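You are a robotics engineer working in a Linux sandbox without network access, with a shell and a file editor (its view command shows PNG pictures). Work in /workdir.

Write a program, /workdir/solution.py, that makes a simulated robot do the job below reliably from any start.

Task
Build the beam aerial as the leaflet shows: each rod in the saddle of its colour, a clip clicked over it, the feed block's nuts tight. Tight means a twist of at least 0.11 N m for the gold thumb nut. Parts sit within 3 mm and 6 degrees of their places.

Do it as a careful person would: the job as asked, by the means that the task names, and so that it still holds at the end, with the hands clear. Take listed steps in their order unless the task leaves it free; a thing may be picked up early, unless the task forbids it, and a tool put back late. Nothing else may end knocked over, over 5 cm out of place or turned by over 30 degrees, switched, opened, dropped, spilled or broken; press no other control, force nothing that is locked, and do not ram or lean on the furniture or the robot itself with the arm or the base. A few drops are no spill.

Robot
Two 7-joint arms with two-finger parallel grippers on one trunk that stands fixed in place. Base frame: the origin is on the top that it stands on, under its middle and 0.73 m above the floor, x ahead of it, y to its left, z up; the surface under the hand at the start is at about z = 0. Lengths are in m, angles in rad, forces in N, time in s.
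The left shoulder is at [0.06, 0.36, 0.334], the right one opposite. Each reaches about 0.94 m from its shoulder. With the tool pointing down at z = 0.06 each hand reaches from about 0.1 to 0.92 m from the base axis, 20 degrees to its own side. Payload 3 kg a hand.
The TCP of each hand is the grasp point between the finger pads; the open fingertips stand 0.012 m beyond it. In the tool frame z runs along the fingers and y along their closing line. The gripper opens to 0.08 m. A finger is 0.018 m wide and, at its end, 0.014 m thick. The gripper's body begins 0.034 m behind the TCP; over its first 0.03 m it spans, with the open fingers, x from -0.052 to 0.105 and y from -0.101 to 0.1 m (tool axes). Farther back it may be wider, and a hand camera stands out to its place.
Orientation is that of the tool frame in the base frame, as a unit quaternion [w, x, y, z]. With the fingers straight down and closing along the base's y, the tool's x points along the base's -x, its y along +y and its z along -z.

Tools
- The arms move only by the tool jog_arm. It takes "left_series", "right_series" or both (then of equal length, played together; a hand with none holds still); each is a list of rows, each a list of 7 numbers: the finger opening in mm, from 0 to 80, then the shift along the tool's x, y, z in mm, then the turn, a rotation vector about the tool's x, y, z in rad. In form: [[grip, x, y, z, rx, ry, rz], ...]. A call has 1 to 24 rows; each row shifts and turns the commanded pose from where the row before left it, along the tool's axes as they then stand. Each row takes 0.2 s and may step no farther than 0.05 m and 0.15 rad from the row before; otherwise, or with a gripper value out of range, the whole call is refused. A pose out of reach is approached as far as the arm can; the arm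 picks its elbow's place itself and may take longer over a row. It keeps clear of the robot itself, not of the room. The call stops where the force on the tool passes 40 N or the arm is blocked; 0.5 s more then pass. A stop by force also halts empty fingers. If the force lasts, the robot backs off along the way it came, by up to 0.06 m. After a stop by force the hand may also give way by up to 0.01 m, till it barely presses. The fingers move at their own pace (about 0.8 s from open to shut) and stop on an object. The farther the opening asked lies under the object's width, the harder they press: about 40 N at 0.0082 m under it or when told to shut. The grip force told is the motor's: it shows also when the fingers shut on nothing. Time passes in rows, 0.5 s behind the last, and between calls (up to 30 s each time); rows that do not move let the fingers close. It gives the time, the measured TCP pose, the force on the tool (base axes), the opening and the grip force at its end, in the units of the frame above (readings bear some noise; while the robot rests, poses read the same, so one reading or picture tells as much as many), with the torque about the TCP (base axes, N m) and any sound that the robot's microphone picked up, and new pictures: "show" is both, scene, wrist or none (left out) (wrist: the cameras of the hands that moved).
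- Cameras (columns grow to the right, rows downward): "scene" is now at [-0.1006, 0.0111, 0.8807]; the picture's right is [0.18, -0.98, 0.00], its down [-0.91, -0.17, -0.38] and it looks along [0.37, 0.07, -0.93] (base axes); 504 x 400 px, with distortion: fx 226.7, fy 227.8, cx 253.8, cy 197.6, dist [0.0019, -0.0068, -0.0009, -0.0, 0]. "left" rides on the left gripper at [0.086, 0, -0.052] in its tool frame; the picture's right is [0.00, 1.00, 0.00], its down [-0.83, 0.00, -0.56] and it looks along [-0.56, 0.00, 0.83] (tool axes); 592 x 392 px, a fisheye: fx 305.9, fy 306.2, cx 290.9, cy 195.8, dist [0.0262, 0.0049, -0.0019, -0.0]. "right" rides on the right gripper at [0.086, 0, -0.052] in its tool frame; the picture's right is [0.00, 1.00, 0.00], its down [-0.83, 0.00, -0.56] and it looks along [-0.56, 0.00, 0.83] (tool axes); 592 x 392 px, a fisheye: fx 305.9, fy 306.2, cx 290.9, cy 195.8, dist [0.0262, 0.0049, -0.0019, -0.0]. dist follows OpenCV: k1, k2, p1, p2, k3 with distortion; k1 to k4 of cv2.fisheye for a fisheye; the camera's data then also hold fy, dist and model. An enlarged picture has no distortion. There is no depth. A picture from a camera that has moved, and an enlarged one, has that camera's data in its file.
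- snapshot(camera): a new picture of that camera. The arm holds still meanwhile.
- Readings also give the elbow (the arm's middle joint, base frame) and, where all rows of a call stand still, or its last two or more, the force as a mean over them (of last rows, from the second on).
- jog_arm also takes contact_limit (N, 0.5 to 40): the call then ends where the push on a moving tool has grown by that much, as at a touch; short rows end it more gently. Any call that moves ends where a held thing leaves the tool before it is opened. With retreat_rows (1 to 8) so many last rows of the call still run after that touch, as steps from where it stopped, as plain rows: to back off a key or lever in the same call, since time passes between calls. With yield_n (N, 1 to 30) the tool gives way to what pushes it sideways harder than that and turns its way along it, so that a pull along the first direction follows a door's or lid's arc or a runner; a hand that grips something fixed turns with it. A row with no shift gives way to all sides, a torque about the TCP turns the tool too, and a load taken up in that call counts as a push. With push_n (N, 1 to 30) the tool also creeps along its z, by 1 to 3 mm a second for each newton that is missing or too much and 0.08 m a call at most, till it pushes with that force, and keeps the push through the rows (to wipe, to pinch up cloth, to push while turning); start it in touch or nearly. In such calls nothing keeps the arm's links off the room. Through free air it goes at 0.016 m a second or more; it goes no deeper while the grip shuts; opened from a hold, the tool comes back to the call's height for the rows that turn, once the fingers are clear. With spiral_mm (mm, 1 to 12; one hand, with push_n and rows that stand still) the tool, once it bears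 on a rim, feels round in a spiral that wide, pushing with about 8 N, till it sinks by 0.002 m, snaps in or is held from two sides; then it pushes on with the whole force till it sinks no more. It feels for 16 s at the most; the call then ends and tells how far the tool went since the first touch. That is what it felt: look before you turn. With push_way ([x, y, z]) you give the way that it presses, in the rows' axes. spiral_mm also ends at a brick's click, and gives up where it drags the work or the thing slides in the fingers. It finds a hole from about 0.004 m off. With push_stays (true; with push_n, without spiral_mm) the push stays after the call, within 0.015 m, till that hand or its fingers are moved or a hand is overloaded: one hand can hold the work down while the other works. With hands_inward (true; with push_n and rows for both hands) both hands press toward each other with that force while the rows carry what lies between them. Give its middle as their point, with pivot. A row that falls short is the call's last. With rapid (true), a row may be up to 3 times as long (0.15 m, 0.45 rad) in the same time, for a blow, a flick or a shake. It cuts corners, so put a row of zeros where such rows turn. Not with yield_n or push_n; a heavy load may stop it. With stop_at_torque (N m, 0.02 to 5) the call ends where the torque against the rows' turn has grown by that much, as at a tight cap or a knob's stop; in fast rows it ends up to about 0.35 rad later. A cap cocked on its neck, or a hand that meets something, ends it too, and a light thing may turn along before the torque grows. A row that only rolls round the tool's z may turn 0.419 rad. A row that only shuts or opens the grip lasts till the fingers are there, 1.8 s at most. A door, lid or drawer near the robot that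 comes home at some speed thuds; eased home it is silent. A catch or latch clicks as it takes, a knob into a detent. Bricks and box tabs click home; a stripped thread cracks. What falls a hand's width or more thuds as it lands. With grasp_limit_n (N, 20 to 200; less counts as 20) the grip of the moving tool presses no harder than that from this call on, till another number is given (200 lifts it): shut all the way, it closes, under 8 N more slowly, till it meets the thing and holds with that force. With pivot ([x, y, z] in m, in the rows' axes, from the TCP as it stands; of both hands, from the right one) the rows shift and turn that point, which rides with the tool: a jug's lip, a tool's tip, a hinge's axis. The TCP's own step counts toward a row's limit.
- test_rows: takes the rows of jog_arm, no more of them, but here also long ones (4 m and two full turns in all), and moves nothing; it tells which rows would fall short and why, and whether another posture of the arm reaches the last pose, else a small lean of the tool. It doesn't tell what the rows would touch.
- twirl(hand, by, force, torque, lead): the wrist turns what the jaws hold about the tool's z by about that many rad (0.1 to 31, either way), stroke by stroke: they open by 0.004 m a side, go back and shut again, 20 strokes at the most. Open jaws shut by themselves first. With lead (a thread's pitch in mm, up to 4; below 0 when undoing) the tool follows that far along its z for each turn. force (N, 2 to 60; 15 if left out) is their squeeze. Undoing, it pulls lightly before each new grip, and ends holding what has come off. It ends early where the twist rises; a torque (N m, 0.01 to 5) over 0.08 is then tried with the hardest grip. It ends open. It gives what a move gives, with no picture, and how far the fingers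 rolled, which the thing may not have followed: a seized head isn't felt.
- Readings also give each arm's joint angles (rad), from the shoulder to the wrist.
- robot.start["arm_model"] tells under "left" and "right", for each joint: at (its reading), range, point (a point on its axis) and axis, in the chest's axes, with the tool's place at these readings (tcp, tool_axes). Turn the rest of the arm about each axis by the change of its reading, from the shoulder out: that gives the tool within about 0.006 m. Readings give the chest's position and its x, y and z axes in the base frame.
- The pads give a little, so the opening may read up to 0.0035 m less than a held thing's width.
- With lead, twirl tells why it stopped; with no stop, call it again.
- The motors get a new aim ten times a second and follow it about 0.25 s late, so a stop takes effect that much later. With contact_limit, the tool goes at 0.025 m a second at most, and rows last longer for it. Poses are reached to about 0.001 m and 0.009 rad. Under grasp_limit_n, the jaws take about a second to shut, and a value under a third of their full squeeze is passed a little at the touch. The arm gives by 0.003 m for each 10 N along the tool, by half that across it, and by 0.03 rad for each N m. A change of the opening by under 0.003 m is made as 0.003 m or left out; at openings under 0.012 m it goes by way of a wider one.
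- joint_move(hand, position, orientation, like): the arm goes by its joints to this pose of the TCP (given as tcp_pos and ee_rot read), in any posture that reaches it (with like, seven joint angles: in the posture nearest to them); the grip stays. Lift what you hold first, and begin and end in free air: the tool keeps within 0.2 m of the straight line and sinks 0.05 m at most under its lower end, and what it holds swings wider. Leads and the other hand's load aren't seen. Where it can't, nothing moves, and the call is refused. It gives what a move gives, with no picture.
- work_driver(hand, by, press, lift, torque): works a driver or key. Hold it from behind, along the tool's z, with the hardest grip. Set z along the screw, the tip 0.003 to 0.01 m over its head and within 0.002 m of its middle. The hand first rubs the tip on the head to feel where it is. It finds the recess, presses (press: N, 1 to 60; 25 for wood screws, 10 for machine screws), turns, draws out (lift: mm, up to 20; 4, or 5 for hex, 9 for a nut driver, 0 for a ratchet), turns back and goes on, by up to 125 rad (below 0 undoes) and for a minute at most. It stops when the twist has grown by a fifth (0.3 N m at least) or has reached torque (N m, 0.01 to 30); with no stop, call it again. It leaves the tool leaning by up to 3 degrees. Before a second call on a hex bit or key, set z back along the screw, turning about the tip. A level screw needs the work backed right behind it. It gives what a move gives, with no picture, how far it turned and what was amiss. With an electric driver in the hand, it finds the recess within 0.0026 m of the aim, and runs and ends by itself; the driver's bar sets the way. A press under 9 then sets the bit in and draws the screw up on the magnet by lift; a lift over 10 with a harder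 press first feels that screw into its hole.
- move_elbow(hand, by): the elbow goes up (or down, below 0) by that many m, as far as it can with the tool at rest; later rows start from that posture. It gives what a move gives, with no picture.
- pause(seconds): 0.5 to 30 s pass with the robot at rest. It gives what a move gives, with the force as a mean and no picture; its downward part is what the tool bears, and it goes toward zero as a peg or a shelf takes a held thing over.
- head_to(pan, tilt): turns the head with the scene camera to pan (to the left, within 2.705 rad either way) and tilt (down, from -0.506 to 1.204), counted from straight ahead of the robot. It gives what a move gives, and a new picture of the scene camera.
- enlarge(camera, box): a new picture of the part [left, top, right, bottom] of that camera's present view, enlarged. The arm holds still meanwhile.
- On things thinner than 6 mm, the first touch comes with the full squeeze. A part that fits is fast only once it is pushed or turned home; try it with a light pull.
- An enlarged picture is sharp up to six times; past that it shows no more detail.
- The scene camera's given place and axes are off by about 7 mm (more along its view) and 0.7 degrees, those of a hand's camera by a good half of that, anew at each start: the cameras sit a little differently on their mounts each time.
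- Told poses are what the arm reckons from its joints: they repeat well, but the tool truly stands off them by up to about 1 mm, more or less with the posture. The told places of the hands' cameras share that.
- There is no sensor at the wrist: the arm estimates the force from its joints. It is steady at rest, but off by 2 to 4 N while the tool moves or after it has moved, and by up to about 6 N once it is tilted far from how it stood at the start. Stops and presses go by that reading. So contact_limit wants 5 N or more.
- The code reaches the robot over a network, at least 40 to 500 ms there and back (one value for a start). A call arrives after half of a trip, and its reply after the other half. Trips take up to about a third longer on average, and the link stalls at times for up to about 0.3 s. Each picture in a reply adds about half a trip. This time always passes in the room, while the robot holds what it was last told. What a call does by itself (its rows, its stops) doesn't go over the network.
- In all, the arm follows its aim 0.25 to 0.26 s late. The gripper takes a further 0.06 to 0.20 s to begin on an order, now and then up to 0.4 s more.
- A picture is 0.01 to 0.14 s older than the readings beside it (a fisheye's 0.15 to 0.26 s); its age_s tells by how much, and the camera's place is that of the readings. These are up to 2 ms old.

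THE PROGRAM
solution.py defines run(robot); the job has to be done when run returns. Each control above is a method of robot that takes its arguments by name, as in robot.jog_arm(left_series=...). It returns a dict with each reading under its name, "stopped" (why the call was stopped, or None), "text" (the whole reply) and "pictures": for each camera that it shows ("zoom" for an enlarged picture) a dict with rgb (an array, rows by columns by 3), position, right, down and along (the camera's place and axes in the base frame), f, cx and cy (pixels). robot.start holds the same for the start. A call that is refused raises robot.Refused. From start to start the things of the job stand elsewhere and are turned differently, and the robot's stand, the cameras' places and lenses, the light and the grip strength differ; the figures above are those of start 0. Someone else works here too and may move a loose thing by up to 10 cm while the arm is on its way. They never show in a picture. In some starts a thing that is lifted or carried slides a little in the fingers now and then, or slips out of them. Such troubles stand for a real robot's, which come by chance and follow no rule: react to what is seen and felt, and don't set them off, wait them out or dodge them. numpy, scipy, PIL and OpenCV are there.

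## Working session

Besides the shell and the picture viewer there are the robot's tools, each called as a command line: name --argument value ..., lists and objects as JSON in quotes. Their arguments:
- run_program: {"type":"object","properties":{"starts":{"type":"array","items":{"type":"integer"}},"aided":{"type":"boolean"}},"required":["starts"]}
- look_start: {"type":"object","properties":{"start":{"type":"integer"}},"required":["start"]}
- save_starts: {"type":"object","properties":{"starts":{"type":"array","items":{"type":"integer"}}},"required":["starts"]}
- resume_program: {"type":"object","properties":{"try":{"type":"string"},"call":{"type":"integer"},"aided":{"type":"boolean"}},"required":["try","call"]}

Start 0 reads:
t: 0.0
left_tcp_pos: [0.4393, 0.5081, 0.3515]
left_ee_rot: [0.0, 0.0, 1.0, 0.0]
left_force: [0.0, 0.0, 0.0]
left_moment: [0.0, 0.0, 0.0]
left_gripper_width: 0.0801
left_gripper_force: 0.0
left_joint angles: [-0.379, -0.445, 0.007, 2.475, 0.003, 1.112, -0.374]
left_elbow: [0.003, 0.3369, 0.655]
right_tcp_pos: [0.5366, 0.0359, 0.3622]
right_ee_rot: [0.0, 0.0, 1.0, 0.001]
right_force: [0.0, 0.0, 0.0]
right_moment: [0.0, 0.0, 0.0]
right_gripper_width: 0.0801
right_gripper_force: 0.1
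right_joint angles: [0.616, 0.199, 0.084, 1.733, -0.017, 1.21, 0.703]
right_elbow: [0.1731, -0.272, 0.6281]
chest position: [0.0001, -0.0, 0.3339]
chest axes: [[1.0, 0.0004, 0.0], [-0.0004, 1.0, 0.0], [0.0, 0.0, 1.0]]
head pan, tilt: [0.185, 1.182]
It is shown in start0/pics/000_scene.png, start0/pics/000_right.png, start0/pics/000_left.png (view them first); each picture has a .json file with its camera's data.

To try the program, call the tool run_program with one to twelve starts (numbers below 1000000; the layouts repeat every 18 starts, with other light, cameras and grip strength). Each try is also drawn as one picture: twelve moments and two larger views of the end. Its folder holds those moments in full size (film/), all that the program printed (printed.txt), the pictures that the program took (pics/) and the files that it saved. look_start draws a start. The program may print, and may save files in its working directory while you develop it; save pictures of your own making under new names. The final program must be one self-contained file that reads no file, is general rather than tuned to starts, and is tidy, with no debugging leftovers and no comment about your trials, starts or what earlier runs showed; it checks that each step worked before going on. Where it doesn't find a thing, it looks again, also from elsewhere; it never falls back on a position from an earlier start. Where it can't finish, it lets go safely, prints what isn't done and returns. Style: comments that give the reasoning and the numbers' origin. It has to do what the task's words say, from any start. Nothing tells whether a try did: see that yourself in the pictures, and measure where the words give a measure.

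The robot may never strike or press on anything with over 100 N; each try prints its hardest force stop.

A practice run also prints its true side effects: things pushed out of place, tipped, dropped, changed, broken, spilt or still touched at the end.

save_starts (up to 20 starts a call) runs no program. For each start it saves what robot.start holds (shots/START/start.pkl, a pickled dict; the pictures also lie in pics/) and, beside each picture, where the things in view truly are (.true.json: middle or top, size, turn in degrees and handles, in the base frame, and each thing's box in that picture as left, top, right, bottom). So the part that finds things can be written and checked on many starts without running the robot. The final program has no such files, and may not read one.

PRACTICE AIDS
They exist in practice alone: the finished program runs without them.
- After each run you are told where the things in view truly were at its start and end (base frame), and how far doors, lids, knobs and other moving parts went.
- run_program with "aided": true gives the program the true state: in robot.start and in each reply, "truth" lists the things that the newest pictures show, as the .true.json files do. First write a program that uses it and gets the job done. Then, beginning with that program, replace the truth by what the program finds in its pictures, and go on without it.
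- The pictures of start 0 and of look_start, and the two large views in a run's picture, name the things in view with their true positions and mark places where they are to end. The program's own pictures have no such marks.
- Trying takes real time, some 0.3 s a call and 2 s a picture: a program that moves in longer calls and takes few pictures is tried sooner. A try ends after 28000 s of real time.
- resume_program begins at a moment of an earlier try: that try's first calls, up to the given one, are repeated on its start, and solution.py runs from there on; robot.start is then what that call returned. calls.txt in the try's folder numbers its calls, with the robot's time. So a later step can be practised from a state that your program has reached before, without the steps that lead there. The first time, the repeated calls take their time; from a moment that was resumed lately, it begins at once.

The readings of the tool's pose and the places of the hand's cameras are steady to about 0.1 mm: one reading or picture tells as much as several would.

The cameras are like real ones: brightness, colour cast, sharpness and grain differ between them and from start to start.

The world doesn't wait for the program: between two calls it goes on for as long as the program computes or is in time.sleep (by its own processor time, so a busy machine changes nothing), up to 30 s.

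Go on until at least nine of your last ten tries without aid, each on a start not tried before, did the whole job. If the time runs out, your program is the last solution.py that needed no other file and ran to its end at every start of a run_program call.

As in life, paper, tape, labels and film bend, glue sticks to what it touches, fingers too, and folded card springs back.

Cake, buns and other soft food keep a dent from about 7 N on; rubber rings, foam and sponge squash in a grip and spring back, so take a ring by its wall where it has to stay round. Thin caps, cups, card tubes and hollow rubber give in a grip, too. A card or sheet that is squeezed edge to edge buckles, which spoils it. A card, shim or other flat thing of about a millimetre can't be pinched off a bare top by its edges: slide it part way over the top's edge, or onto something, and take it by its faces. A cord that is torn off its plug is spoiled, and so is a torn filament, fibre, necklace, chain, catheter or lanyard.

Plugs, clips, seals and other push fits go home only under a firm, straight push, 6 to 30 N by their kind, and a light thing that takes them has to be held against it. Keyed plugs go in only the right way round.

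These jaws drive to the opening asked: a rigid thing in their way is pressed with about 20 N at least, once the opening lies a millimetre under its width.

```bash
cd /workdir; ls -laR . | head -50; cat start0/pics/*.json; nproc; free -g; python3 -V
```

```text
.:
total 16
drwxr-xr-x  4 agent agent 4096 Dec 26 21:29 .
drwxr-xr-x 22 root  root  4096 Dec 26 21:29 ..
drwxr-xr-x  2 agent agent 4096 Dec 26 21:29 pics
drwxr-xr-x  3 agent agent 4096 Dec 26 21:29 start0

./pics:
total 8
drwxr-xr-x 2 agent agent 4096 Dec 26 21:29 .
drwxr-xr-x 4 agent agent 4096 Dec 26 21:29 ..

./start0:
total 12
drwxr-xr-x 3 agent agent 4096 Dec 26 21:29 .
drwxr-xr-x 4 agent agent 4096 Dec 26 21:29 ..
drwxr-xr-x 2 agent agent 4096 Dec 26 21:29 pics

./start0/pics:
total 1060
drwxr-xr-x 2 agent agent   4096 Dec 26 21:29 .
drwxr-xr-x 3 agent agent   4096 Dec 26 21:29 ..
-rw-r--r-- 1 agent agent    270 Jan  1  1970 000_left.json
-rw-r--r-- 1 agent agent 345971 Jan  1  1970 000_left.png
-rw-r--r-- 1 agent agent    269 Jan  1  1970 000_right.json
-rw-r--r-- 1 agent agent 333382 Jan  1  1970 000_right.png
-rw-r--r-- 1 agent agent    275 Jan  1  1970 000_scene.json
-rw-r--r-- 1 agent agent 377061 Jan  1  1970 000_scene.png
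{"position": [0.3526, 0.5068, 0.4018], "right": [-0.0012, 1.0, -0.0002], "down": [0.8268, 0.0011, 0.5625], "along": [0.5625, 0.0005, -0.8268], "f": 305.9, "cx": 290.9, "cy": 195.8, "fy": 306.2, "dist": [0.0262, 0.0049, -0.0019, -0.0], "model": "fisheye", "age_s": 0.211}{"position": [0.4508, 0.0351, 0.4142], "right": [-0.0013, 1.0, 0.0008], "down": [0.8268, 0.0006, 0.5626], "along": [0.5626, 0.0014, -0.8268], "f": 305.9, "cx": 290.9, "cy": 195.8, "fy": 306.2, "dist": [0.0262, 0.0049, -0.0019, -0.0], "model": "fisheye", "age_s": 0.216}{"position": [-0.1006, 0.0111, 0.8807], "right": [0.1835, -0.983, 0.0], "down": [-0.9094, -0.1698, -0.3797], "along": [0.3732, 0.0697, -0.9251], "f": 226.7, "cx": 253.8, "cy": 197.6, "fy": 227.8, "dist": [0.0019, -0.0068, -0.0009, -0.0, 0], "model": "radial", "age_s": 0.026}2
               total        used        free      shared  buff/cache   available
Mem:               3           0           3           0           0           3
Swap:              0           0           0
Python 3.13.15
```

View /workdir/start0/pics/000_scene.png

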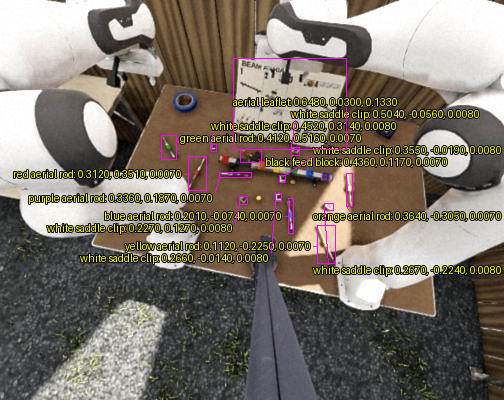

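View /workdir/start0/pics/000_right.png

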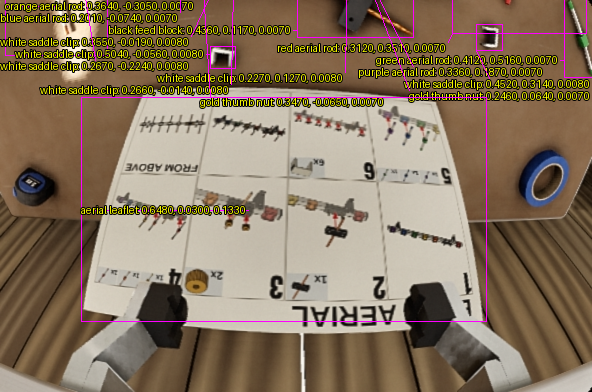

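View /workdir/start0/pics/000_left.png

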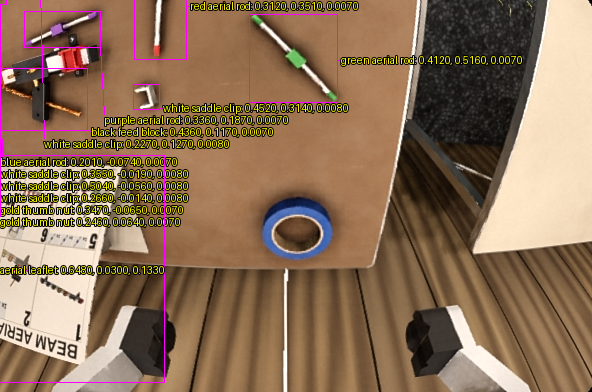

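save_starts --starts '[0,1,2,3,4,5,6,7,8,9,10,11,12,13,14,15,16,17]'

```text
shots/0: start.pkl, pics/000_scene.true.json, pics/000_right.true.json, pics/000_left.true.json
shots/1: start.pkl, pics/000_scene.true.json, pics/000_right.true.json, pics/000_left.true.json
shots/2: start.pkl, pics/000_scene.true.json, pics/000_right.true.json, pics/000_left.true.json
shots/3: start.pkl, pics/000_scene.true.json, pics/000_right.true.json, pics/000_left.true.json
shots/4: start.pkl, pics/000_scene.true.json, pics/000_right.true.json, pics/000_left.true.json
shots/5: start.pkl, pics/000_scene.true.json, pics/000_right.true.json, pics/000_left.true.json
shots/6: start.pkl, pics/000_scene.true.json, pics/000_right.true.json, pics/000_left.true.json
shots/7: start.pkl, pics/000_scene.true.json, pics/000_right.true.json, pics/000_left.true.json
shots/8: start.pkl, pics/000_scene.true.json, pics/000_right.true.json, pics/000_left.true.json
shots/9: start.pkl, pics/000_scene.true.json, pics/000_right.true.json, pics/000_left.true.json
shots/10: start.pkl, pics/000_scene.true.json, pics/000_right.true.json, pics/000_left.true.json
shots/11: start.pkl, pics/000_scene.true.json, pics/000_right.true.json, pics/000_left.true.json
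shots/12: start.pkl, pics/000_scene.true.json, pics/000_right.true.json, pics/000_left.true.json
shots/13: start.pkl, pics/000_scene.true.json, pics/000_right.true.json, pics/000_left.true.json
shots/14: start.pkl, pics/000_scene.true.json, pics/000_right.true.json, pics/000_left.true.json
shots/15: start.pkl, pics/000_scene.true.json, pics/000_right.true.json, pics/000_left.true.json
shots/16: start.pkl, pics/000_scene.true.json, pics/000_right.true.json, pics/000_left.true.json
shots/17: start.pkl, pics/000_scene.true.json, pics/000_right.true.json, pics/000_left.true.json
```

look_start --start 1

```text
t: 0.0
left_tcp_pos: [0.4383, 0.5193, 0.3787]
left_ee_rot: [0.0, 0.001, 1.0, 0.0]
left_force: [0.0, 0.0, 0.0]
left_moment: [0.0, 0.0, 0.0]
left_gripper_width: 0.08
left_gripper_force: 0.0
left_joint angles: [-0.38, -0.454, -0.016, 2.412, -0.007, 1.183, -0.393]
left_elbow: [0.0, 0.3369, 0.6539]
right_tcp_pos: [0.5126, -0.0281, 0.2798]
right_ee_rot: [0.0, 0.0, 1.0, 0.0]
right_force: [0.0, 0.0, 0.0]
right_moment: [0.0, 0.0, 0.0]
right_gripper_width: 0.08
right_gripper_force: 0.1
right_joint angles: [0.545, 0.096, 0.091, 2.091, -0.01, 0.956, 0.641]
right_elbow: [0.1519, -0.2959, 0.6411]
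chest position: [0.0, 0.0, 0.334]
chest axes: [[1.0, 0.0, 0.0], [0.0, 1.0, 0.0], [0.0, 0.0, 1.0]]
head pan, tilt: [0.084, 1.058]
pictures: runs/002_start1/pics/000_scene.png, runs/002_start1/pics/000_right.png, runs/002_start1/pics/000_left.png
```

```bash
cd /workdir; ls shots/0 shots/0/pics; cat shots/0/pics/000_scene.true.json; echo; python3 -c "
import pickle
d=pickle.load(open('shots/0/start.pkl','rb'))
for k,v in d.items():
    if k=='pictures':
        for c,p in v.items(): print(c,{a:(b if a!='rgb' else b.shape) for a,b in p.items()})
    else: print(k,repr(v))
"
```

```text
shots/0:
pics
start.pkl

shots/0/pics:
000_left.json
000_left.png
000_left.true.json
000_right.json
000_right.png
000_right.true.json
000_scene.json
000_scene.png
000_scene.true.json
{"time_s": 0.0, "things": [{"name": "red aerial rod", "centre": [0.312, 0.351, 0.007], "size": [0.014, 0.174, 0.014], "yaw": 81.0, "tilt": 0, "foot_top_z": [0.0, 0.014], "box": [188, 156, 206, 190]}, {"name": "orange aerial rod", "centre": [0.364, -0.305, 0.007], "size": [0.014, 0.153, 0.014], "yaw": -81.0, "tilt": 0, "foot_top_z": [0.0, 0.014], "box": [346, 173, 352, 206]}, {"name": "yellow aerial rod", "centre": [0.112, -0.225, 0.007], "size": [0.014, 0.15, 0.014], "yaw": 120.0, "tilt": 0, "foot_top_z": [0.0, 0.014], "box": [317, 225, 335, 263]}, {"name": "green aerial rod", "centre": [0.412, 0.516, 0.007], "size": [0.014, 0.147, 0.014], "yaw": -46.0, "tilt": 0, "foot_top_z": [0.0, 0.014], "box": [161, 135, 176, 159]}, {"name": "blue aerial rod", "centre": [0.201, -0.074, 0.007], "size": [0.014, 0.144, 0.014], "yaw": 104.0, "tilt": 0, "foot_top_z": [0.0, 0.014], "box": [288, 198, 293, 233]}, {"name": "purple aerial rod", "centre": [0.336, 0.187, 0.007], "size": [0.014, 0.14, 0.014], "yaw": -174.0, "tilt": 0,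 "foot_top_z": [0.0, 0.014], "box": [219, 172, 251, 177]}, {"name": "black feed block", "centre": [0.436, 0.117, 0.007], "size": [0.068, 0.164, 0.014], "yaw": -23.0, "tilt": 0, "foot_top_z": [0.0, 0.014], "box": [240, 149, 261, 162]}, {"name": "white saddle clip", "centre": [0.452, 0.314, 0.008], "size": [0.027, 0.016, 0.02], "yaw": -174.0, "tilt": 90, "foot_top_z": [0.0, 0.016], "box": [211, 144, 216, 151]}, {"name": "white saddle clip", "centre": [0.355, -0.019, 0.008], "size": [0.027, 0.016, 0.02], "yaw": -165.0, "tilt": 90, "foot_top_z": [0.0, 0.016], "box": [279, 175, 285, 182]}, {"name": "white saddle clip", "centre": [0.227, 0.127, 0.008], "size": [0.027, 0.016, 0.02], "yaw": -116.0, "tilt": 90, "foot_top_z": [0.0, 0.016], "box": [239, 196, 247, 204]}, {"name": "white saddle clip", "centre": [0.504, -0.056, 0.008], "size": [0.027, 0.016, 0.02], "yaw": -102.0, "tilt": 90, "foot_top_z": [0.0, 0.016], "box": [291, 147, 299, 155]}, {"name": "white saddle clip", "centre": [0.267, -0.224, 0.008], "size": [0.027, 0.016, 0.02], "yaw": -121.0, "tilt": 90, "foot_top_z": [0.0, 0.016], "box": [324, 203, 333, 210]}, {"name": "white saddle clip", "centre": [0.266, -0.014, 0.008], "size": [0.027, 0.016, 0.02], "yaw": -164.0, "tilt": 90, "foot_top_z": [0.0, 0.016], "box": [275, 193, 281, 201]}, {"name": "gold thumb nut", "centre": [0.347, -0.065, 0.007], "size": [0.018, 0.018, 0.013], "yaw": 148.0, "tilt": 0, "foot_top_z": [0.0, 0.013]}, {"name": "gold thumb nut", "centre": [0.246, 0.064, 0.007], "size": [0.018, 0.018, 0.013], "yaw": 4.0, "tilt": 0, "foot_top_z": [0.0, 0.013]}, {"name": "aerial leaflet", "centre": [0.648, 0.03, 0.133], "size": [0.42, 0.193, 0.265], "yaw": -92.0, "tilt": 0, "foot_top_z": [0.0, 0.265], "box": [233, 58, 346, 149]}]}
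stopped None
text 't: 0.0\nleft_tcp_pos: [0.4393, 0.5081, 0.3515]\nleft_ee_rot: [0.0, 0.0, 1.0, 0.0]\nleft_force: [0.0, 0.0, 0.0]\nleft_moment: [0.0, 0.0, 0.0]\nleft_gripper_width: 0.0801\nleft_gripper_force: 0.0\nleft_joint angles: [-0.379, -0.445, 0.007, 2.475, 0.003, 1.112, -0.374]\nleft_elbow: [0.003, 0.3369, 0.655]\nright_tcp_pos: [0.5366, 0.0359, 0.3622]\nright_ee_rot: [0.0, 0.0, 1.0, 0.001]\nright_force: [0.0, 0.0, 0.0]\nright_moment: [0.0, 0.0, 0.0]\nright_gripper_width: 0.0801\nright_gripper_force: 0.1\nright_joint angles: [0.616, 0.199, 0.084, 1.733, -0.017, 1.21, 0.703]\nright_elbow: [0.1731, -0.272, 0.6281]\nchest position: [0.0001, -0.0, 0.3339]\nchest axes: [[1.0, 0.0004, 0.0], [-0.0004, 1.0, 0.0], [0.0, 0.0, 1.0]]\nhead pan, tilt: [0.185, 1.182]'
t 0.0
left_tcp_pos [0.4393, 0.5081, 0.3515]
left_ee_rot [0.0, 0.0, 1.0, 0.0]
left_force [0.0, 0.0, 0.0]
left_moment [0.0, 0.0, 0.0]
left_gripper_width 0.0801
left_gripper_force 0.0
left_joint angles [-0.379, -0.445, 0.007, 2.475, 0.003, 1.112, -0.374]
left_elbow [0.003, 0.3369, 0.655]
right_tcp_pos [0.5366, 0.0359, 0.3622]
right_ee_rot [0.0, 0.0, 1.0, 0.001]
right_force [0.0, 0.0, 0.0]
right_moment [0.0, 0.0, 0.0]
right_gripper_width 0.0801
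right_gripper_force 0.1
right_joint angles [0.616, 0.199, 0.084, 1.733, -0.017, 1.21, 0.703]
right_elbow [0.1731, -0.272, 0.6281]
chest position [0.0001, -0.0, 0.3339]
chest axes [[1.0, 0.0004, 0.0], [-0.0004, 1.0, 0.0], [0.0, 0.0, 1.0]]
head pan, tilt [0.185, 1.182]
scene {'position': array([-0.1006,  0.0111,  0.8807]), 'right': array([ 0.1835, -0.983 ,  0.    ]), 'down': array([-0.9094, -0.1698, -0.3797]), 'along': array([ 0.3732,  0.0697, -0.9251]), 'f': 226.7, 'cx': 253.8, 'cy': 197.6, 'fy': 227.8, 'dist': array([ 0.0019, -0.0068, -0.0009, -0.    ,  0.    ]), 'model': 'radial', 'age_s': 0.026, 'rgb': (400, 504, 3)}
right {'position': array([0.4508, 0.0351, 0.4142]), 'right': array([-1.3e-03,  1.0e+00,  8.0e-04]), 'down': array([8.268e-01, 6.000e-04, 5.626e-01]), 'along': array([ 0.5626,  0.0014, -0.8268]), 'f': 305.9, 'cx': 290.9, 'cy': 195.8, 'fy': 306.2, 'dist': array([ 0.0262,  0.0049, -0.0019, -0.    ]), 'model': 'fisheye', 'age_s': 0.216, 'rgb': (392, 592, 3)}
left {'position': array([0.3526, 0.5068, 0.4018]), 'right': array([-1.2e-03,  1.0e+00, -2.0e-04]), 'down': array([0.8268, 0.0011, 0.5625]), 'along': array([ 5.625e-01,  5.000e-04, -8.268e-01]), 'f': 305.9, 'cx': 290.9, 'cy': 195.8, 'fy': 306.2, 'dist': array([ 0.0262,  0.0049, -0.0019, -0.    ]), 'model': 'fisheye', 'age_s': 0.211, 'rgb': (392, 592, 3)}
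arm_model {'left': {'at': [-0.37856, -0.44419, 0.00611, 2.47418, 0.00297, 1.11143, -0.3742], 'range': [[-2.86234, 2.86234], [-1.72788, 1.72788], [-2.86234, 2.86234], [0.10472, 3.03687], [-2.86234, 2.86234], [-0.57596, 3.12414], [-3.64774, 2.07694]], 'point': [[0.06, 0.36, 0.0], [0.06, 0.36, 0.0], [-0.0662, 0.3098, 0.2854], [0.0032, 0.3369, 0.3208], [0.3577, 0.4758, 0.2246], [0.3577, 0.4758, 0.2246], [0.4396, 0.508, 0.1176]], 'axis': [[0.0, 0.0, -1.0], [-0.3696, 0.9292, 0.0], [0.3993, 0.1588, -0.9029], [-0.3644, 0.9313, 0.0027], [-0.8343, -0.3277, 0.4433], [-0.3656, 0.9308, -0.0001], [-0.0001, 0.0, 1.0]], 'slides': [False, False, False, False, False, False, False], 'tcp': [0.4397, 0.508, 0.0176], 'tool_axes': [[-1.0, -0.0001, -0.0001], [-0.0001, 1.0, 0.0], [0.0001, 0.0, -1.0]]}, 'right': {'at': [0.6168, 0.19879, 0.08308, 1.73398, -0.01658, 1.20882, 0.70389], 'range': [[-2.86234, 2.86234], [-1.72788, 1.72788], [-2.86234, 2.86234], [0.10472, 3.03687], [-2.86234, 2.86234], [-0.57596, 3.12414], [-3.64774, 2.07694]], 'point': [[0.06, -0.36, 0.0], [0.06, -0.36, 0.0], [0.1109, -0.3239, 0.3098], [0.1727, -0.2717, 0.2936], [0.4695, -0.0213, 0.235], [0.4695, -0.0213, 0.235], [0.5366, 0.0358, 0.1281]], 'axis': [[0.0, 0.0, 1.0], [-0.5784, 0.8157, 0.0], [0.1611, 0.1142, 0.9803], [-0.6428, 0.7658, 0.0164], [0.7128, 0.6059, -0.3534], [-0.6474, 0.7621, 0.0008], [0.0001, 0.0012, -1.0]], 'slides': [False, False, False, False, False, False, False], 'tcp': [0.5366, 0.0359, 0.0281], 'tool_axes': [[-1.0, -0.0003, -0.0001], [-0.0003, 1.0, 0.0012], [0.0001, 0.0012, -1.0]]}}
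```

View /workdir/runs/002_start1/pics/000_scene.png

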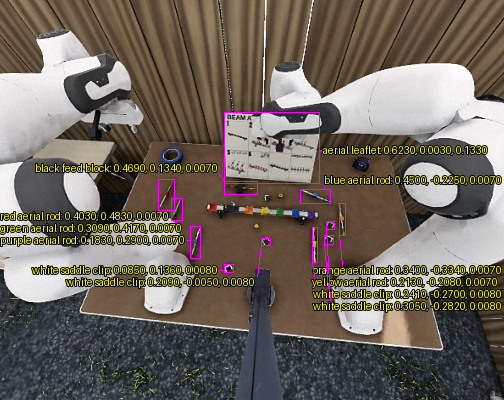

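View /workdir/runs/002_start1/pics/000_right.png

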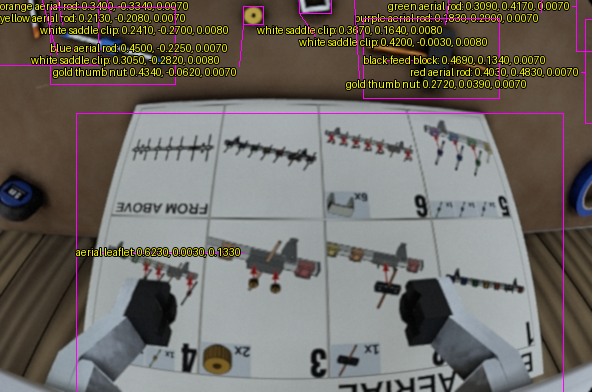

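```bash
cd /workdir; mkdir -p tmp; cat > tmp/mont.py <<'E'
import pickle, json, numpy as np, cv2
ims=[]
for s in range(18):
    d=pickle.load(open(f'shots/{s}/start.pkl','rb'))
    im=d['pictures']['scene']['rgb'][60:330,80:440]
    im=cv2.resize(im,None,fx=1.7,fy=1.7,interpolation=cv2.INTER_CUBIC).copy()
    cv2.putText(im,str(s),(5,25),0,1,(255,255,0),2)
    ims.append(im)
    th={}
    for c in ['scene','left','right']:
        for t in json.load(open(f'shots/{s}/pics/000_{c}.true.json'))['things']:
            th[(t['name'],tuple(t['centre']))]=t
    print('START',s,d['left_tcp_pos'],d['right_tcp_pos'],d['head pan, tilt'],d['pictures']['scene']['position'])
    for k,t in th.items(): print('   ',t['name'],t['centre'],t['size'],t['yaw'],t['tilt'])
for k in range(3):
    m=np.vstack([np.hstack(ims[6*k:6*k+3]),np.hstack(ims[6*k+3:6*k+6])])
    cv2.imwrite(f'tmp/m{k}.png',m[...,::-1])
E
python3 tmp/mont.py > tmp/truth.txt; head -120 tmp/truth.txt
```

```text
START 0 [0.4393, 0.5081, 0.3515] [0.5366, 0.0359, 0.3622] [0.185, 1.182] [-0.1006  0.0111  0.8807]
    red aerial rod [0.312, 0.351, 0.007] [0.014, 0.174, 0.014] 81.0 0
    orange aerial rod [0.364, -0.305, 0.007] [0.014, 0.153, 0.014] -81.0 0
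    yellow aerial rod [0.112, -0.225, 0.007] [0.014, 0.15, 0.014] 120.0 0
    green aerial rod [0.412, 0.516, 0.007] [0.014, 0.147, 0.014] -46.0 0
    blue aerial rod [0.201, -0.074, 0.007] [0.014, 0.144, 0.014] 104.0 0
    purple aerial rod [0.336, 0.187, 0.007] [0.014, 0.14, 0.014] -174.0 0
    black feed block [0.436, 0.117, 0.007] [0.068, 0.164, 0.014] -23.0 0
    white saddle clip [0.452, 0.314, 0.008] [0.027, 0.016, 0.02] -174.0 90
    white saddle clip [0.355, -0.019, 0.008] [0.027, 0.016, 0.02] -165.0 90
    white saddle clip [0.227, 0.127, 0.008] [0.027, 0.016, 0.02] -116.0 90
    white saddle clip [0.504, -0.056, 0.008] [0.027, 0.016, 0.02] -102.0 90
    white saddle clip [0.267, -0.224, 0.008] [0.027, 0.016, 0.02] -121.0 90
    white saddle clip [0.266, -0.014, 0.008] [0.027, 0.016, 0.02] -164.0 90
    gold thumb nut [0.347, -0.065, 0.007] [0.018, 0.018, 0.013] 148.0 0
    gold thumb nut [0.246, 0.064, 0.007] [0.018, 0.018, 0.013] 4.0 0
    aerial leaflet [0.648, 0.03, 0.133] [0.42, 0.193, 0.265] -92.0 0
START 1 [0.4383, 0.5193, 0.3787] [0.5126, -0.0281, 0.2798] [0.084, 1.058] [-0.0903  0.0059  0.8888]
    red aerial rod [0.403, 0.483, 0.007] [0.014, 0.174, 0.014] 82.0 0
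    orange aerial rod [0.34, -0.334, 0.007] [0.014, 0.153, 0.014] 91.0 0
    yellow aerial rod [0.213, -0.208, 0.007] [0.014, 0.15, 0.014] 89.0 0
    green aerial rod [0.309, 0.417, 0.007] [0.014, 0.147, 0.014] 82.0 0
    blue aerial rod [0.45, -0.225, 0.007] [0.014, 0.144, 0.014] -23.0 0
    purple aerial rod [0.183, 0.29, 0.007] [0.014, 0.14, 0.014] -93.0 0
    black feed block [0.469, 0.134, 0.007] [0.068, 0.164, 0.014] -4.0 0
    white saddle clip [0.241, -0.27, 0.008] [0.027, 0.016, 0.02] 60.0 90
    white saddle clip [0.085, 0.136, 0.008] [0.027, 0.016, 0.02] 121.0 90
    white saddle clip [0.367, 0.164, 0.008] [0.027, 0.016, 0.02] -25.0 90
    white saddle clip [0.42, -0.003, 0.008] [0.027, 0.016, 0.02] 99.0 90
    white saddle clip [0.209, -0.005, 0.008] [0.027, 0.016, 0.02] 125.0 90
    white saddle clip [0.305, -0.282, 0.008] [0.027, 0.016, 0.02] 55.0 90
    gold thumb nut [0.434, -0.062, 0.007] [0.018, 0.018, 0.013] -151.0 0
    gold thumb nut [0.272, 0.039, 0.007] [0.018, 0.018, 0.013] -31.0 0
    aerial leaflet [0.623, 0.003, 0.133] [0.42, 0.193, 0.265] -91.0 0
START 2 [0.6676, 0.1718, 0.3582] [0.5716, -0.2546, 0.3705] [-0.234, 1.11] [-0.0957 -0.0154  0.8852]
    red aerial rod [0.288, 0.298, 0.007] [0.014, 0.174, 0.014] -79.0 0
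    orange aerial rod [0.448, -0.408, 0.007] [0.014, 0.153, 0.014] -87.0 0
    yellow aerial rod [0.347, -0.406, 0.007] [0.014, 0.15, 0.014] 179.0 0
    green aerial rod [0.215, 0.023, 0.007] [0.014, 0.147, 0.014] 95.0 0
    blue aerial rod [0.321, -0.189, 0.007] [0.014, 0.144, 0.014] -159.0 0
    purple aerial rod [0.293, 0.18, 0.007] [0.014, 0.14, 0.014] -137.0 0
    black feed block [0.464, 0.053, 0.007] [0.068, 0.164, 0.014] -91.0 0
    white saddle clip [0.421, -0.118, 0.008] [0.027, 0.016, 0.02] -111.0 90
    white saddle clip [0.135, -0.259, 0.008] [0.027, 0.016, 0.02] -124.0 90
    white saddle clip [0.199, -0.203, 0.008] [0.027, 0.016, 0.02] 51.0 90
    white saddle clip [0.208, -0.385, 0.008] [0.027, 0.016, 0.02] -176.0 90
    white saddle clip [0.531, -0.308, 0.008] [0.027, 0.016, 0.02] 10.0 90
    white saddle clip [0.274, -0.29, 0.008] [0.027, 0.016, 0.02] -102.0 90
    gold thumb nut [0.172, -0.16, 0.007] [0.018, 0.018, 0.013] -103.0 0
    gold thumb nut [0.344, -0.557, 0.007] [0.018, 0.018, 0.013] -8.0 0
    aerial leaflet [0.667, -0.076, 0.133] [0.42, 0.193, 0.265] -92.0 0
START 3 [0.5716, 0.1847, 0.287] [0.5508, -0.3698, 0.3732] [-0.391, 1.028] [-0.0933 -0.0275  0.8908]
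    red aerial rod [0.268, -0.103, 0.007] [0.014, 0.174, 0.014] 13.0 0
    orange aerial rod [0.394, -0.511, 0.007] [0.014, 0.153, 0.014] -91.0 0
    yellow aerial rod [0.246, -0.624, 0.007] [0.014, 0.15, 0.014] 16.0 0
    green aerial rod [0.473, 0.323, 0.007] [0.014, 0.147, 0.014] -169.0 0
    blue aerial rod [0.265, -0.246, 0.007] [0.014, 0.144, 0.014] 92.0 0
    purple aerial rod [0.526, 0.164, 0.007] [0.014, 0.14, 0.014] 175.0 0
    black feed block [0.425, -0.056, 0.007] [0.068, 0.164, 0.014] 5.0 0
    white saddle clip [0.347, -0.077, 0.008] [0.027, 0.016, 0.02] 30.0 90
    white saddle clip [0.31, 0.109, 0.008] [0.027, 0.016, 0.02] 156.0 90
    white saddle clip [0.112, -0.09, 0.008] [0.027, 0.016, 0.02] 152.0 90
    white saddle clip [0.416, 0.089, 0.008] [0.027, 0.016, 0.02] -153.0 90
    white saddle clip [0.273, 0.046, 0.008] [0.027, 0.016, 0.02] 133.0 90
    white saddle clip [0.323, -0.153, 0.008] [0.027, 0.016, 0.02] 90.0 90
    gold thumb nut [0.396, -0.459, 0.007] [0.018, 0.018, 0.013] 16.0 0
    gold thumb nut [0.225, -0.3, 0.007] [0.018, 0.018, 0.013] 106.0 0
    masking tape [0.68, 0.32, 0.013] [0.112, 0.112, 0.025] -90.0 0
START 4 [0.5049, 0.4823, 0.3416] [0.5262, -0.0386, 0.3078] [-0.016, 1.143] [-0.0966 -0.0009  0.8831]
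    red aerial rod [0.37, 0.4, 0.007] [0.014, 0.174, 0.014] -71.0 0
    orange aerial rod [0.116, -0.134, 0.007] [0.014, 0.153, 0.014] -6.0 0
    yellow aerial rod [0.208, -0.194, 0.007] [0.014, 0.15, 0.014] 151.0 0
    green aerial rod [0.179, 0.187, 0.007] [0.014, 0.147, 0.014] -80.0 0
    blue aerial rod [0.276, -0.338, 0.007] [0.014, 0.144, 0.014] -62.0 0
    purple aerial rod [0.306, 0.223, 0.007] [0.014, 0.14, 0.014] -27.0 0
    black feed block [0.439, -0.058, 0.007] [0.068, 0.164, 0.014] 166.0 0
    white saddle clip [0.513, 0.075, 0.008] [0.027, 0.016, 0.02] -85.0 90
    white saddle clip [0.226, -0.025, 0.008] [0.027, 0.016, 0.02] 146.0 90
    white saddle clip [0.396, 0.312, 0.008] [0.027, 0.016, 0.02] 115.0 90
    white saddle clip [0.344, 0.074, 0.008] [0.027, 0.016, 0.02] 28.0 90
    white saddle clip [0.236, 0.036, 0.008] [0.027, 0.016, 0.02] 132.0 90
    white saddle clip [0.367, -0.253, 0.008] [0.027, 0.016, 0.02] -177.0 90
    gold thumb nut [0.312, -0.035, 0.007] [0.018, 0.018, 0.013] -111.0 0
    gold thumb nut [0.287, -0.165, 0.007] [0.018, 0.018, 0.013] 8.0 0
    aerial leaflet [0.677, 0.02, 0.133] [0.42, 0.193, 0.265] -90.0 0
START 5 [0.5998, 0.1898, 0.3367] [0.5463, -0.2745, 0.2949] [-0.325, 0.993] [-0.0894 -0.0238  0.8934]
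    red aerial rod [0.496, 0.278, 0.007] [0.014, 0.174, 0.014] -148.0 0
    orange aerial rod [0.452, -0.437, 0.007] [0.014, 0.153, 0.014] -62.0 0
    yellow aerial rod [0.381, -0.566, 0.007] [0.014, 0.15, 0.014] -121.0 0
    green aerial rod [0.329, 0.302, 0.007] [0.014, 0.147, 0.014] 45.0 0
    purple aerial rod [0.292, 0.093, 0.007] [0.014, 0.14, 0.014] 167.0 0
    black feed block [0.438, -0.069, 0.007] [0.068, 0.164, 0.014] -2.0 0
    white saddle clip [0.138, 0.058, 0.008] [0.027, 0.016, 0.02] -74.0 90
    white saddle clip [0.121, -0.129, 0.008] [0.027, 0.016, 0.02] 134.0 90
    white saddle clip [0.253, -0.323, 0.008] [0.027, 0.016, 0.02] 70.0 90
    white saddle clip [0.535, -0.075, 0.008] [0.027, 0.016, 0.02] 139.0 90
    white saddle clip [0.449, -0.221, 0.008] [0.027, 0.016, 0.02] 0.0 90
    white saddle clip [0.288, -0.263, 0.008] [0.027, 0.016, 0.02] -120.0 90
    gold thumb nut [0.319, -0.057, 0.007] [0.018, 0.018, 0.013] 6.0 0
    aerial leaflet [0.677, -0.08, 0.133] [0.42, 0.193, 0.265] -90.0 0
    masking tape [0.68, 0.42, 0.013] [0.112, 0.112, 0.025] -90.0 0
    tape measure [0.69, -0.56, 0.033] [0.072, 0.032, 0.067] -120.0 1
START 6 [0.4883, 0.4876, 0.3435] [0.5245, -0.0172, 0.3137] [-0.175, 1.18] [-0.1004 -0.0105  0.8808]
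    red aerial rod [0.412, 0.315, 0.007] [0.014, 0.174, 0.014] 76.0 0
    orange aerial rod [0.403, -0.483, 0.007] [0.014, 0.153, 0.014] 81.0 0
    yellow aerial rod [0.373, -0.29, 0.007] [0.014, 0.15, 0.014] -31.0 0
    green aerial rod [0.487, 0.252, 0.007] [0.014, 0.147, 0.014] -84.0 0
    blue aerial rod [0.271, -0.057, 0.007] [0.014, 0.144, 0.014] 88.0 0
    purple aerial rod [0.098, 0.097, 0.007] [0.014, 0.14, 0.014] -71.0 0
    black feed block [0.36, 0.041, 0.007] [0.068, 0.164, 0.014] -121.0 0
    white saddle clip [0.132, 0.252, 0.008] [0.027, 0.016, 0.02] -36.0 90
    white saddle clip [0.231, 0.22, 0.008] [0.027, 0.016, 0.02] -18.0 90
    white saddle clip [0.301, 0.246, 0.008] [0.027, 0.016, 0.02] 166.0 90
    white saddle clip [0.193, -0.224, 0.008] [0.027, 0.016, 0.02] -123.0 90
    white saddle clip [0.126, 0.022, 0.008] [0.027, 0.016, 0.02] -109.0 90
    white saddle clip [0.169, -0.097, 0.008] [0.027, 0.016, 0.02] -174.0 90
    gold thumb nut [0.386, -0.098, 0.007] [0.018, 0.018, 0.013] 168.0 0
    gold thumb nut [0.435, -0.139, 0.007] [0.018, 0.018, 0.013] -9.0 0
    aerial leaflet [0.586, -0.04, 0.133] [0.42, 0.193, 0.265] -87.0 0
START 7 [0.4946, 0.1668, 0.3685] [0.4796, -0.2197, 0.2859] [-0.112, 1.089] [-0.0927 -0.0076  0.8866]
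```

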